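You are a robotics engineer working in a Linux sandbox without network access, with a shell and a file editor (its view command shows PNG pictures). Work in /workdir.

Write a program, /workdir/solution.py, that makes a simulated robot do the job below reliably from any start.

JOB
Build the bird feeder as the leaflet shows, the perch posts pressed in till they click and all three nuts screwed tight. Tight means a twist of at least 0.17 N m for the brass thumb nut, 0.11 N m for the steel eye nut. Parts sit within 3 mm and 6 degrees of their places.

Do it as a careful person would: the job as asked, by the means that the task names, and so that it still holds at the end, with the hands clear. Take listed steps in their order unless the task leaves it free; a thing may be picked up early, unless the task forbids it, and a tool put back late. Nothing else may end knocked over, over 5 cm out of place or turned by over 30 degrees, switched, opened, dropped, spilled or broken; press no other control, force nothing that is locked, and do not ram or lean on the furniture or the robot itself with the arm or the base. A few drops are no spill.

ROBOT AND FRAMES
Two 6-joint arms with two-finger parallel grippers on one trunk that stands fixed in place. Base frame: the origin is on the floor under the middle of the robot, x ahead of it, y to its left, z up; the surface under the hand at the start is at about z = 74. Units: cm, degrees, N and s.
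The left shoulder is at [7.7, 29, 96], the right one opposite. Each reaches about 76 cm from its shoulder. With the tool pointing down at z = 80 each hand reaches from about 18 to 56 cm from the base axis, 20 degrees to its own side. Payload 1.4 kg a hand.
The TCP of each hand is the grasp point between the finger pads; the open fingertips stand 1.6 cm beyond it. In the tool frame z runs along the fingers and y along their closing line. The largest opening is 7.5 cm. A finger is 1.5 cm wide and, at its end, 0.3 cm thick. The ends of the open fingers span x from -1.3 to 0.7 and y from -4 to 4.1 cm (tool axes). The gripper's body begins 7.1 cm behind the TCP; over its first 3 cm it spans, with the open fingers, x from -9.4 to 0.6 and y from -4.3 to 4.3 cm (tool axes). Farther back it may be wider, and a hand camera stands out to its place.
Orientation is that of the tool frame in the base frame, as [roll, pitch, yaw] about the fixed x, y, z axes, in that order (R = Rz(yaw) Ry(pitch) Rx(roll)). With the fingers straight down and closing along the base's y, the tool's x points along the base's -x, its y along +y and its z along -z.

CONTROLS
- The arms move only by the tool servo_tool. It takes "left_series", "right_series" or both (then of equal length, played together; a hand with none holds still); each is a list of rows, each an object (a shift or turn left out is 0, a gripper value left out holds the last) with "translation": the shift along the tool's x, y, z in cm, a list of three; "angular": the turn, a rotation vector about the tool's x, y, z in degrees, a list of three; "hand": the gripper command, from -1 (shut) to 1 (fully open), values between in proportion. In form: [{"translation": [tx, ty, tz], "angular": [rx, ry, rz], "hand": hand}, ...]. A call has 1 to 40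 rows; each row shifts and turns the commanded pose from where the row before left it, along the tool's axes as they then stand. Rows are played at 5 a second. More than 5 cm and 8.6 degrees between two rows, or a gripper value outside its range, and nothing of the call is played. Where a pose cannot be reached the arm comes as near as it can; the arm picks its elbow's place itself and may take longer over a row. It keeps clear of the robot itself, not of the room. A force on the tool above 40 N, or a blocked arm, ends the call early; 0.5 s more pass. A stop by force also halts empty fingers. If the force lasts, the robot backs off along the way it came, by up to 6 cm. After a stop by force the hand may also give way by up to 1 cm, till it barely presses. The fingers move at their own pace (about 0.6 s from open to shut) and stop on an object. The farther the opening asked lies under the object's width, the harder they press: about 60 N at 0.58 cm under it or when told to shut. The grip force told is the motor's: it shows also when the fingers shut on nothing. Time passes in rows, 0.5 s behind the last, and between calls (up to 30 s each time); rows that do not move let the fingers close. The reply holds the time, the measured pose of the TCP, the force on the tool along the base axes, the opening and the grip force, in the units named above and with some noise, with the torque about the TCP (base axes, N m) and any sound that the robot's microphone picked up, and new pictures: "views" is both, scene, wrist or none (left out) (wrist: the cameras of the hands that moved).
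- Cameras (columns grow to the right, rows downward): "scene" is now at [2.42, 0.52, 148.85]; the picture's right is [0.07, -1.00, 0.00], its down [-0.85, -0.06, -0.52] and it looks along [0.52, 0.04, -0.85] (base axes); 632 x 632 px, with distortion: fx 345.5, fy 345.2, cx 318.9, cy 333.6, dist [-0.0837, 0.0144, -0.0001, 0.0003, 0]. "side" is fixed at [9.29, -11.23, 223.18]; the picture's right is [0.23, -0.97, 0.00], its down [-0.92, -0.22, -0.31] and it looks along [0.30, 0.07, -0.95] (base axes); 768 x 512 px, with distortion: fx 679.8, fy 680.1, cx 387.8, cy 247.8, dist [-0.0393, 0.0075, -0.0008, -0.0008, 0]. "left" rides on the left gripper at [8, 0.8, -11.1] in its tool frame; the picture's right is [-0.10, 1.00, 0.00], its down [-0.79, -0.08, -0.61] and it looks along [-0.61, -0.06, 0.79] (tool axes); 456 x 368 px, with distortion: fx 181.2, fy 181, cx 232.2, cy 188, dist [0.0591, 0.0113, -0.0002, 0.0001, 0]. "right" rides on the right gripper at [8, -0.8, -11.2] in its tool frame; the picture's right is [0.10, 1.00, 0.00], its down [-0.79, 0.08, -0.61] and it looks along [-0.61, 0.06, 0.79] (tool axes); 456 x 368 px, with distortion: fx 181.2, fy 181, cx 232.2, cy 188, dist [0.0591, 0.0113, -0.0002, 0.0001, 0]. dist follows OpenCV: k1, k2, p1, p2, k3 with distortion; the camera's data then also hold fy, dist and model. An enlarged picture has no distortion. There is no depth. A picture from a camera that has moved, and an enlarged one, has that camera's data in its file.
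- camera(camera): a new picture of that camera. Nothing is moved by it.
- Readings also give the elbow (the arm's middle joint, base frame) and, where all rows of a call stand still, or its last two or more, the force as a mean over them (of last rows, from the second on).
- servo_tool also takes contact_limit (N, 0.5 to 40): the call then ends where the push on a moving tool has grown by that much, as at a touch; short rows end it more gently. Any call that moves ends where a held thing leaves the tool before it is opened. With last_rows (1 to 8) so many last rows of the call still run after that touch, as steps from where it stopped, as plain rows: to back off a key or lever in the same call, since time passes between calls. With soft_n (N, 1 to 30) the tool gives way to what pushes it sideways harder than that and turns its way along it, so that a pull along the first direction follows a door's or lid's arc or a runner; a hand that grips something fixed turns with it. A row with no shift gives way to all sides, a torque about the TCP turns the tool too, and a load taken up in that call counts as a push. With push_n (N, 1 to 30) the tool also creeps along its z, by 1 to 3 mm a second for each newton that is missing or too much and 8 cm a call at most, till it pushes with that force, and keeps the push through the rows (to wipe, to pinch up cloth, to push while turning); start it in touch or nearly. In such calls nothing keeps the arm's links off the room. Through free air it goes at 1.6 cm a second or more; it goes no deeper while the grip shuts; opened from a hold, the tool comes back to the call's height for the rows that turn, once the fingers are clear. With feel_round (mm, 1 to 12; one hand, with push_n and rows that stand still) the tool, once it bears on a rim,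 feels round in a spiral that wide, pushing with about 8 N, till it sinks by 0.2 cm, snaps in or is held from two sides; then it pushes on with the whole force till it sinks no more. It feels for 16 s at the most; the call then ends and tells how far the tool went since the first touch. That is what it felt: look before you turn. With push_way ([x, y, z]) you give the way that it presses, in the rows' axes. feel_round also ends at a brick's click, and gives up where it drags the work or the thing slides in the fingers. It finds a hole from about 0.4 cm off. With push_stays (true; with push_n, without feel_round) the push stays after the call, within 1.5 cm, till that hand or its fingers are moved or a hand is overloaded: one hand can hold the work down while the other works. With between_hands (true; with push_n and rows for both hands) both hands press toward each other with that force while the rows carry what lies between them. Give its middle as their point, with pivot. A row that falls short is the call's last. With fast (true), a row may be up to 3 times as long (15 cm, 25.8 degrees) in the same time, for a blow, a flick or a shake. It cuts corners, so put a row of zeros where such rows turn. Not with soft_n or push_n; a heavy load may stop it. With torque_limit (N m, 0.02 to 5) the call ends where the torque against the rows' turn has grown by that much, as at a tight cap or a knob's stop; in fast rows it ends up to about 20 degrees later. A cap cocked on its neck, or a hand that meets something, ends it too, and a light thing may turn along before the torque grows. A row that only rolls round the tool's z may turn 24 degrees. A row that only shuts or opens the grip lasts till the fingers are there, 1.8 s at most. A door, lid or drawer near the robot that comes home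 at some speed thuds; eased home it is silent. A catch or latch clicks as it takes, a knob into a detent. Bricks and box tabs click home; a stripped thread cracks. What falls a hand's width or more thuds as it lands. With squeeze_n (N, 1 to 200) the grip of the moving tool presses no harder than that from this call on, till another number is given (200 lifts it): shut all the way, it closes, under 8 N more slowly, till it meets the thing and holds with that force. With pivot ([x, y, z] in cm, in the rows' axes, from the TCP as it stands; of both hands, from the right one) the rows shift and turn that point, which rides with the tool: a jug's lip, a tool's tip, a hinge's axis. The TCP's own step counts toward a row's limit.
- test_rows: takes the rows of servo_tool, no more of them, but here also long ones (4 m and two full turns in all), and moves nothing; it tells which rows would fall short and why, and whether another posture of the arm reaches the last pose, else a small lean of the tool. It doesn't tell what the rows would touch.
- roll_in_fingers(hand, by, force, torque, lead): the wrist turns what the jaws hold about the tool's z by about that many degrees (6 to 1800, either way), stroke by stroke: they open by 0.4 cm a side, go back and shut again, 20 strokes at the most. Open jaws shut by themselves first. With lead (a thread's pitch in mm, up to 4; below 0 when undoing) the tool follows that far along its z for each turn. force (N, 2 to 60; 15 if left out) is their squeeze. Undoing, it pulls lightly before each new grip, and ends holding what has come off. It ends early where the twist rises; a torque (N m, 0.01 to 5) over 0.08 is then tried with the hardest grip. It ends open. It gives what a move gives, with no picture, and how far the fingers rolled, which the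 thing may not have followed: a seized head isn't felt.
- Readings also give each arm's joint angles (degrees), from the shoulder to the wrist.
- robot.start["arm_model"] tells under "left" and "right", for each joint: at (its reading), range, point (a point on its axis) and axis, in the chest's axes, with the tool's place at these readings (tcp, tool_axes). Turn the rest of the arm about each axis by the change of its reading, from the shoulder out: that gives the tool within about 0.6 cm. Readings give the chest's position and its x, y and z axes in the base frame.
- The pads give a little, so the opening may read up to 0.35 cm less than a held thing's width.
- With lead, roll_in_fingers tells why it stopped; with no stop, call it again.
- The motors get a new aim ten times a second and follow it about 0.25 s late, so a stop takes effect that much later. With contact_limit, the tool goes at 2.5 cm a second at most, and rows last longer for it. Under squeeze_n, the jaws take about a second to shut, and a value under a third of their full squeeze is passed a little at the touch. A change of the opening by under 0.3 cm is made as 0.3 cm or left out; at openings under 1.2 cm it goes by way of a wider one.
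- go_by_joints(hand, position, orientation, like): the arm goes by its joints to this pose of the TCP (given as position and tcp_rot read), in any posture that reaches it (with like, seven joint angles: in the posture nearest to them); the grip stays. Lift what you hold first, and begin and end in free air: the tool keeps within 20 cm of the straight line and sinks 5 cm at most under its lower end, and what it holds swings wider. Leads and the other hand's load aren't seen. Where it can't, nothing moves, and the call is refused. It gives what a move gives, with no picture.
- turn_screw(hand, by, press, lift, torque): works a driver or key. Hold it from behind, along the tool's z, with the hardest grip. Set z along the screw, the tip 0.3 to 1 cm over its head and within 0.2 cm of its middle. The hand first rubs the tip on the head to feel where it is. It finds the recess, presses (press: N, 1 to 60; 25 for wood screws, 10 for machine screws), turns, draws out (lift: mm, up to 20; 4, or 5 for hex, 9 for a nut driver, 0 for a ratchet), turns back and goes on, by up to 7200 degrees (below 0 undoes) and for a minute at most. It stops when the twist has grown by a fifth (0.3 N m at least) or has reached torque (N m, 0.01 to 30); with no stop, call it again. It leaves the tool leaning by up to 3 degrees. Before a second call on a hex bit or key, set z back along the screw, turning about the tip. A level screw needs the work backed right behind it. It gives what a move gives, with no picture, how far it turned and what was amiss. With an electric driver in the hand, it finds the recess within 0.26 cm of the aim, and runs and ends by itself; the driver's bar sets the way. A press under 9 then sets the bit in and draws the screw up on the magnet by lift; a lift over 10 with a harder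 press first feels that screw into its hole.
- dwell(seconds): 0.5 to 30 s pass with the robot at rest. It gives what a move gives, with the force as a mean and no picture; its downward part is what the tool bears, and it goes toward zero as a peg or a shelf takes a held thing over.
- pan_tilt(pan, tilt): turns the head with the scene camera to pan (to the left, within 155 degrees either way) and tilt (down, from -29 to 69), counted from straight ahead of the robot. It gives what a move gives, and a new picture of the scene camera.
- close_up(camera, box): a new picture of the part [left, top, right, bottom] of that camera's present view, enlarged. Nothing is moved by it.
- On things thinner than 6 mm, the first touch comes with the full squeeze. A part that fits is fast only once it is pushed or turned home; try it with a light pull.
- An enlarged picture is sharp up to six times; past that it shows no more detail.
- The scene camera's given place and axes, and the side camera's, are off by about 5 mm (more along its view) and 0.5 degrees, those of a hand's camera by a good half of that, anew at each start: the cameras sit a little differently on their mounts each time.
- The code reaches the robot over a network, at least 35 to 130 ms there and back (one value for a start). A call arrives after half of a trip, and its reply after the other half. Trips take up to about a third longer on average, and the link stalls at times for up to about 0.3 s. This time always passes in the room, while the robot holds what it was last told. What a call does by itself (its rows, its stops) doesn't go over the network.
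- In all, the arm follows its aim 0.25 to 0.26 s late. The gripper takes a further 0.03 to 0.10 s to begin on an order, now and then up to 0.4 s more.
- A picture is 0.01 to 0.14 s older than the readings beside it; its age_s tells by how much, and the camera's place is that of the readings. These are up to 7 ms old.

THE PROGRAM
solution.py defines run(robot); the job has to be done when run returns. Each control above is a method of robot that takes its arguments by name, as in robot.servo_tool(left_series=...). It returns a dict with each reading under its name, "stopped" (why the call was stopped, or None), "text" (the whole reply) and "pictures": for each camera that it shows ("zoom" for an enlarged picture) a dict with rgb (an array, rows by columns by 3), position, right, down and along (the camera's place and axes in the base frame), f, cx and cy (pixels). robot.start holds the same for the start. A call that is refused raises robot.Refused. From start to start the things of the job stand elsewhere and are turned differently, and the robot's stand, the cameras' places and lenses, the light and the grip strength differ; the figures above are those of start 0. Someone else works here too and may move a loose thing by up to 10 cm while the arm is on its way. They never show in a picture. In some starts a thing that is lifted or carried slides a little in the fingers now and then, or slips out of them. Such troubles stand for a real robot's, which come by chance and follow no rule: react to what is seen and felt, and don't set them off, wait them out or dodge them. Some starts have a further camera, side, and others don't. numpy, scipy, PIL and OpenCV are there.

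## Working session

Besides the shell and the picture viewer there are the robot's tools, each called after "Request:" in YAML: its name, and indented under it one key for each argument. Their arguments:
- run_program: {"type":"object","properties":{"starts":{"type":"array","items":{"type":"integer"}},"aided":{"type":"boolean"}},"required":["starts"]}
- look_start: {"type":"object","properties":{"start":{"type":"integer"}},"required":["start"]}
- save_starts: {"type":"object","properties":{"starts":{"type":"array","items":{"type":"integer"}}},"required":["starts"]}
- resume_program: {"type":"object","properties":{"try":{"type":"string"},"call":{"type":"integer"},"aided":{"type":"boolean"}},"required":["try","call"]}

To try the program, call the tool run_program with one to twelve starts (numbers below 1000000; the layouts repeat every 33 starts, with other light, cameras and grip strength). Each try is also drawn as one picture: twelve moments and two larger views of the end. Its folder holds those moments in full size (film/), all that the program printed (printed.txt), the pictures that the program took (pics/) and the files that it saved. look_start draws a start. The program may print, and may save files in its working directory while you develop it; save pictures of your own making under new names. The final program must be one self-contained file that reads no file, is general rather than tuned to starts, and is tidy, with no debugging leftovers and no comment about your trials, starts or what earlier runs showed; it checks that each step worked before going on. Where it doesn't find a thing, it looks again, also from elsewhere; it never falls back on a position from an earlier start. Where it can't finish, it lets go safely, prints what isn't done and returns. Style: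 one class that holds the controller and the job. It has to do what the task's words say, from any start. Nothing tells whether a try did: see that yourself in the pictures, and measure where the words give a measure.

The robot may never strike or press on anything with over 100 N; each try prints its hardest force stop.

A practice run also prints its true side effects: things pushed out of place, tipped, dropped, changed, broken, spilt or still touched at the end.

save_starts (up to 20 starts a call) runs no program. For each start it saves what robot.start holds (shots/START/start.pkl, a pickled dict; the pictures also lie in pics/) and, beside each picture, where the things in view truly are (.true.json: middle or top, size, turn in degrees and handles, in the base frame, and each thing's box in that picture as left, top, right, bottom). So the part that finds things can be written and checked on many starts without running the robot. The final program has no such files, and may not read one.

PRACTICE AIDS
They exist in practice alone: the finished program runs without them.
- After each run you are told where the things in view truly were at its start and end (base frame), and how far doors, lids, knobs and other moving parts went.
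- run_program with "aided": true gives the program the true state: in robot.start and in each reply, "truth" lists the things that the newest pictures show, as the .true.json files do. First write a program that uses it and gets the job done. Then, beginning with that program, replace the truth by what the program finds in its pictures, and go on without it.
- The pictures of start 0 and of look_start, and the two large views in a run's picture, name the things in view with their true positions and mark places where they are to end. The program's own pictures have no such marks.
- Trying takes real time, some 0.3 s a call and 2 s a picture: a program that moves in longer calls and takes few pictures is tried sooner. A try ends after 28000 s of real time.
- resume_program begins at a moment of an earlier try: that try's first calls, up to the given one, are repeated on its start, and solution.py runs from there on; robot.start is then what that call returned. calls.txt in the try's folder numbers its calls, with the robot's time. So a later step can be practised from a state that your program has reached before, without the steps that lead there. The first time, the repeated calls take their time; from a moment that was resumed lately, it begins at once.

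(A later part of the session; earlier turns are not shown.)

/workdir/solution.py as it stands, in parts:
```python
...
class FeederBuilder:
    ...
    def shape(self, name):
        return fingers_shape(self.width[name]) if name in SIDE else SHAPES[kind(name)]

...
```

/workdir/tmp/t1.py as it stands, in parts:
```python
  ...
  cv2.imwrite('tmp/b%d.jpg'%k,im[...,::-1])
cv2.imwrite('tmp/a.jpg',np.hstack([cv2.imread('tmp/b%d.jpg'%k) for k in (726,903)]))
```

View /workdir/runs/050_start214/film.png

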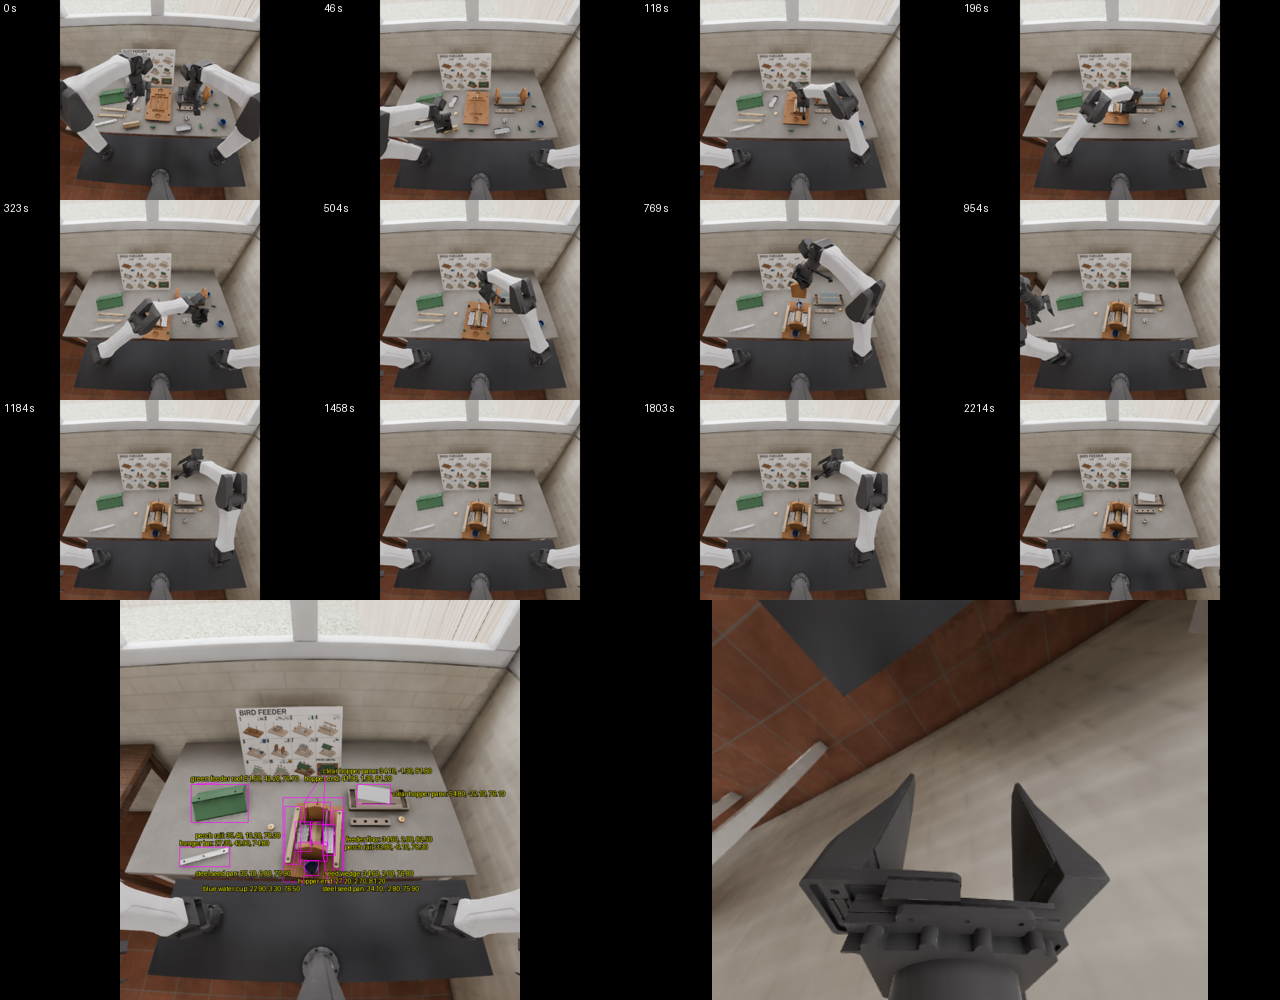

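View /workdir/runs/050_start217/film.png

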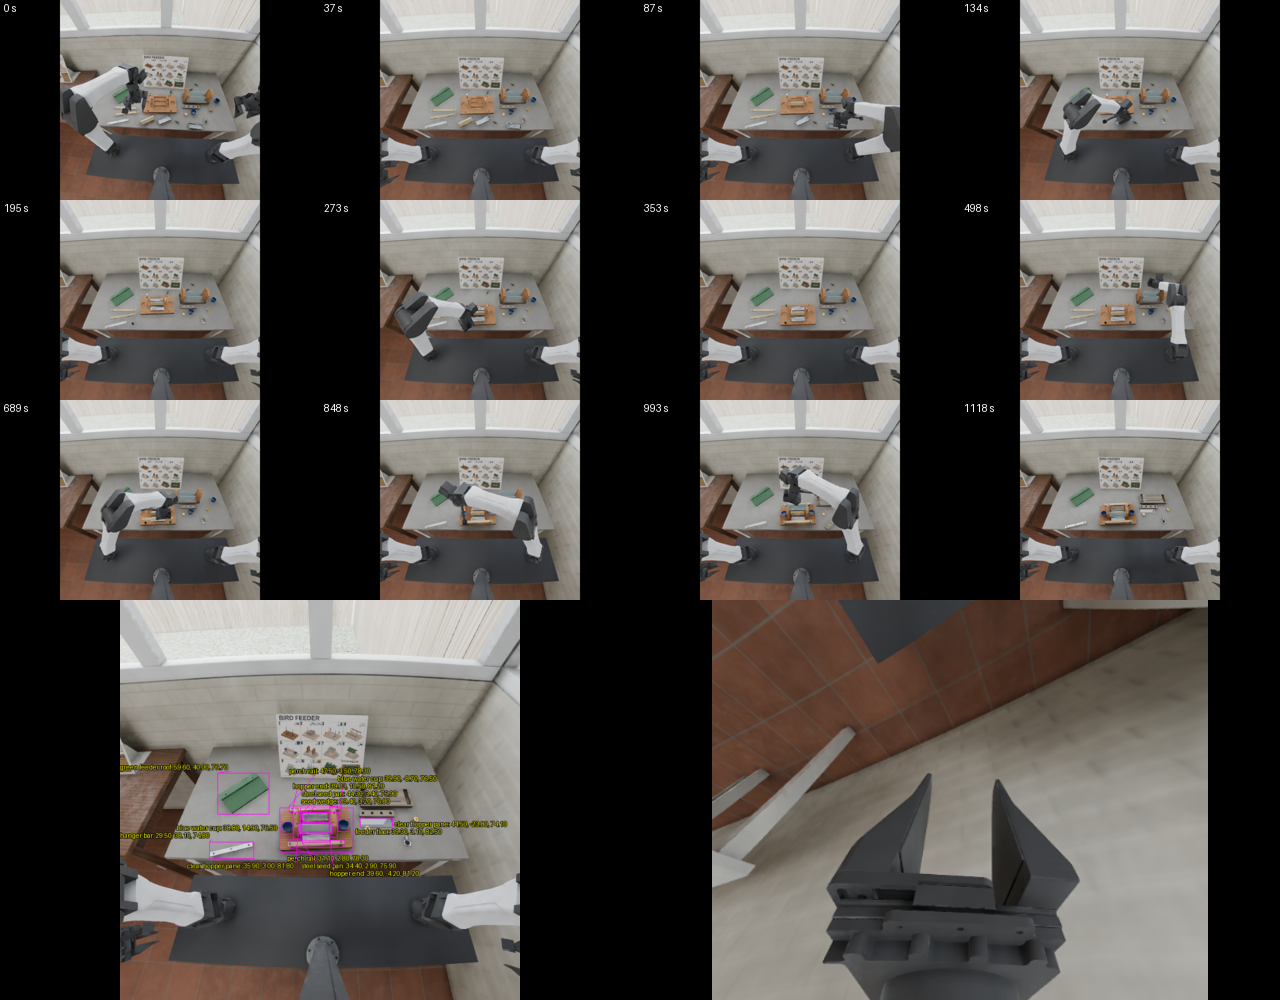

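```bash
cd /workdir && cat > tmp/chk.py <<'E'
import numpy as np, glob, cv2
# floor, wedge, pan, cup, rail, end, pane, pan, cup, rail, end, pane, roof, bar, post, post : x y yaw (true end state)
D={212:"39.6 1.1 -87;39.5 1.2 93;34.7 .9 -87;39 13 0;31.4 .7 -87;39.2 8.5 -87;43 1.4 -87;44.5 1.4 -87;40.2 -10.6 0;47.7 1.6 93;40 -6.2 93;36.3 1 -87;39.6 1.2 -87;39.6 1.2 93;31.8 -9.2 0;47.3 11.5 0",
213:"39.6 2.9 -86;39.7 3 -86;34.7 2.5 94;38.9 14.8 0;31.4 2.4 -87;39.2 10.3 -86;43 3.3 -86;44.5 3.2 94;40.4 -8.8 0;47.8 3.5 -86;40.1 -4.4 93;36.2 2.7 -86;39.7 2.9 94;39.5 2.9 94;48.4 -6.5 0;32.1 -7.6 0",
215:"35.4 -1 11;35.4 -1 11;34.4 3.8 10;46.9 1.2 0;33.9 7 11;28.1 -2.4 11;34.6 2.4 11;36.3 -5.9 11;23.8 -3.3 0;37 -9.1 -169;42.6 .4 -169;36 -4.2 11;35.4 -1 11;35.4 -1.1 11;43.7 8.9 0;46.8 -7.2 0",
216:"39.7 -.8 -90;39.6 -.9 -90;44.5 -.7 90;39.6 11 0;31.6 -.8 90;39.6 6.6 -89;43 -.7 90;34.9 -.8 -90;39.7 -12.6 0;47.9 -.8 90;39.8 -8.2 91;36.3 -.8 90;39.7 -.8 90;39.7 -.8 -90;31.5 -10.8 0;47.8 9.3 0",
218:"37.9 .3 96;37.9 .4 96;42.8 .9 -84;39.1 -11.5 0;29.7 -.6 96;37.1 7.6 -84;41.3 .7 -84;32.9 -.2 -84;36.7 12.1 0;46 1.1 96;38.7 -7 96;34.5 0 96;37.9 .3 -84;37.9 .2 96;30.8 -10.5 0;47.1 -8.8 0",
219:"31.6 3.7 84;31.5 3.8 -96;36.4 3.2 -96;32.8 15.5 0;23.4 4.6 -96;32.4 11 -96;35 3.3 84;26.6 4.3 84;30.2 -8.1 0;39.7 2.8 -96;30.8 -3.7 83;28.2 4 84;31.5 3.7 84;31.5 3.8 -96;40.8 12.7 0;24.5 14.5 0",
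220:"40 .4 -92;40 .5 -93;35 .6 -93;40.5 12.2 0;31.8 .8 -92;40.3 7.8 -92;43.4 .3 88;44.8 .2 -92;39.5 -11.3 0;48.2 .1 88;39.8 -7 87;36.6 .5 88;40 .4 88;39.9 .4 -92;47.8 -9.9 0;48.6 10.1 0",
221:"43.3 -2.3 -89;43.4 -2.2 -89;38.5 -2.4 -89;43.1 9.5 0;35.1 -2.4 -89;43.2 5.1 -89;46.7 -2.1 -89;48.2 -2.1 91;43.6 -14 0;51.5 -2.1 91;43.5 -9.7 91;40 -2.4 91;43.4 -2.3 91;43.4 -2.3 91;35 7.6 0;51.7 -12.1 0"}
K="wedge pan cup rail end pane pan cup rail end pane roof bar post post".split()
P=dict(wedge=(0,0),pan=(0,4.9),cup=(11.8,0),rail=(0,8.2),end=(7.4,0),pane=(0,3.39),roof=(0,0),bar=(0,0),post=(10,8.2))
for s,t in D.items():
    A=np.array([r.split() for r in t.split(';')],float); a=np.radians(A[0,2]); R=np.array([[np.cos(a),np.sin(a)],[-np.sin(a),np.cos(a)]])
    e=[np.linalg.norm(np.abs(R@(r[:2]-A[0,:2]))-P[k]) for k,r in zip(K,A[1:])]
    y=[abs((r[2]-A[0,2]+90)%180-90) for k,r in zip(K,A[1:]) if k not in('cup','post')]
    print(s,'worst %.1f mm (%s), %d deg'%(10*max(e),K[int(np.argmax(e))],max(y)))
T=[]
for s in D:
    im=cv2.imread(sorted(glob.glob('runs/050_start%d/film/*'%s))[11]); h,w=im.shape[:2]
    im=cv2.resize(im[int(.4*h):int(.75*h),int(.3*w):int(.72*w)],(450,375),interpolation=cv2.INTER_CUBIC); cv2.putText(im,str(s),(5,25),0,.8,(0,255,255),2); T.append(im)
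cv2.imwrite('tmp/a.jpg',np.vstack([np.hstack(T[:4]),np.hstack(T[4:])]))
E
python3 tmp/chk.py; ls runs/050_start212/film | tr '\n' ' '; echo; for b in $(ls runs | cut -c1-3 | sort -u | tail -32); do n=$(ls -d runs/${b}_* | wc -l); if [ $n -le 6 ]; then for d in runs/${b}_*; do [ -f $d/out.txt ] && echo "$n $d $(grep '^SNAP' $d/out.txt | tail -1 | grep -o 't=[0-9]* wall [0-9]*')"; done; fi; done | tail -24; cmp solution.py runs/050_start212/solution.py && echo same
```

```text
212 worst 1.8 mm (post), 0 deg
213 worst 1.8 mm (cup), 1 deg
215 worst 1.7 mm (pane), 1 deg
216 worst 1.4 mm (post), 1 deg
218 worst 1.3 mm (pan), 0 deg
219 worst 1.8 mm (cup), 1 deg
220 worst 1.3 mm (cup), 1 deg
221 worst 1.4 mm (wedge), 0 deg
00_0s.png 01_50s.png 02_101s.png 03_179s.png 04_259s.png 05_409s.png 06_570s.png 07_825s.png 08_963s.png 09_1186s.png 10_1385s.png 11_1656s.png 
4 runs/034_start6 t=128 wall 220
4 runs/035_start1 t=281 wall 454
4 runs/035_start12 t=35 wall 82
4 runs/035_start5 t=202 wall 332
4 runs/035_start6 t=143 wall 564
4 runs/036_start1 t=196 wall 443
4 runs/036_start12 t=1060 wall 1967
4 runs/036_start16 t=1775 wall 3679
4 runs/036_start5 t=631 wall 1216
4 runs/039_start1 t=134 wall 235
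4 runs/039_start12 t=127 wall 217
4 runs/039_start5 t=229 wall 457
4 runs/039_start6 t=153 wall 246
2 runs/040_start25 t=309 wall 630
2 runs/040_start30 t=36 wall 70
6 runs/041_start53 t=1290 wall 2529
6 runs/041_start54 t=1158 wall 2007
6 runs/041_start55 t=1568 wall 2744
6 runs/041_start56 t=1636 wall 3085
6 runs/041_start57 t=971 wall 1831
6 runs/041_start59 t=1556 wall 2983
2 runs/042_start54 
2 runs/042_start55 
1 runs/043_start54 
same
```

View /workdir/tmp/a.jpg

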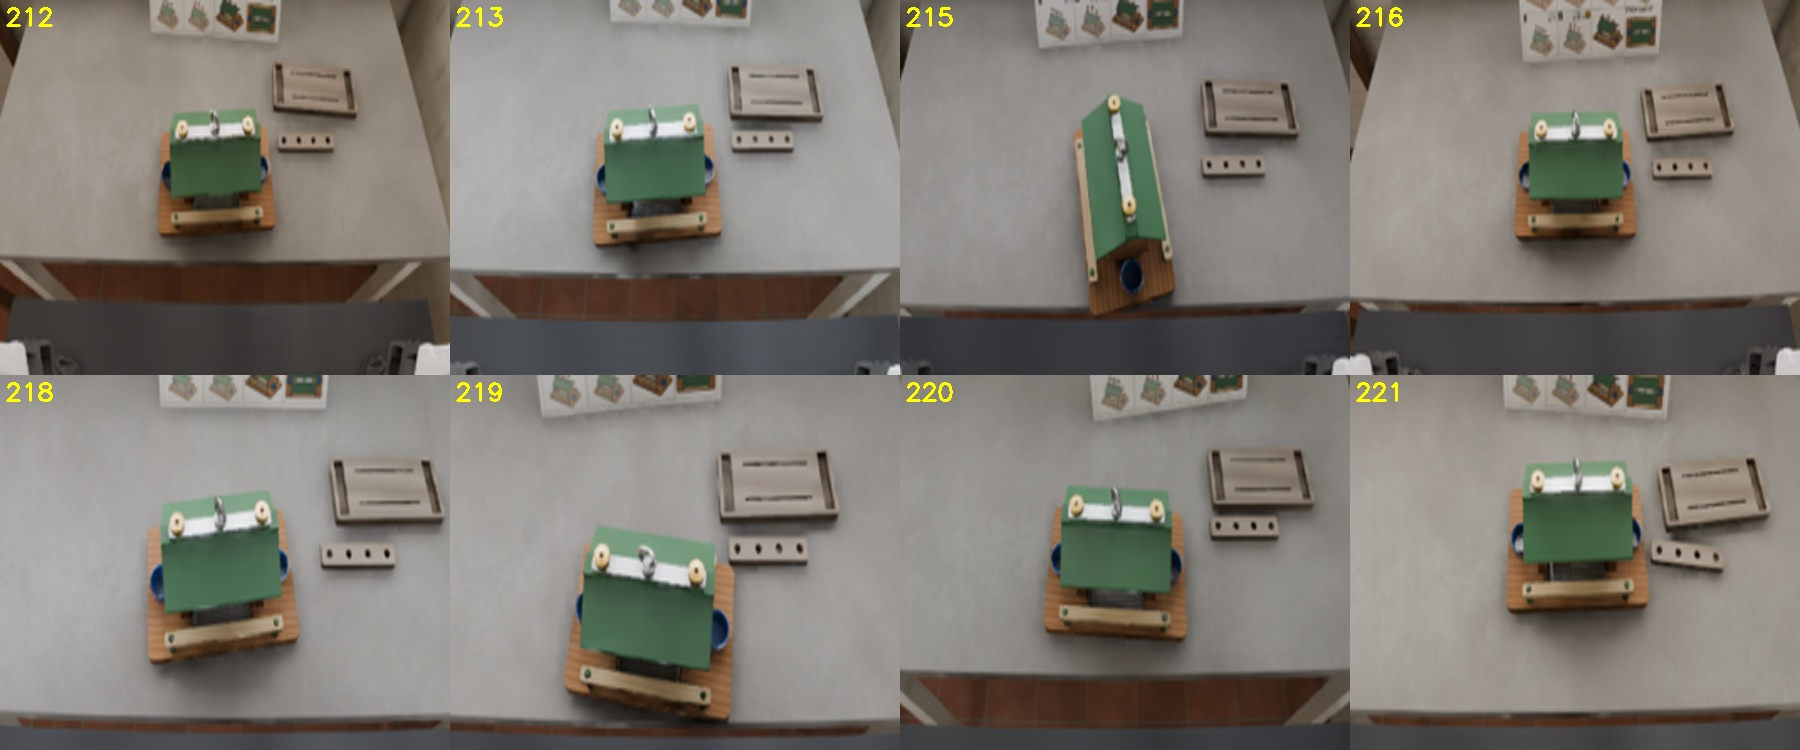

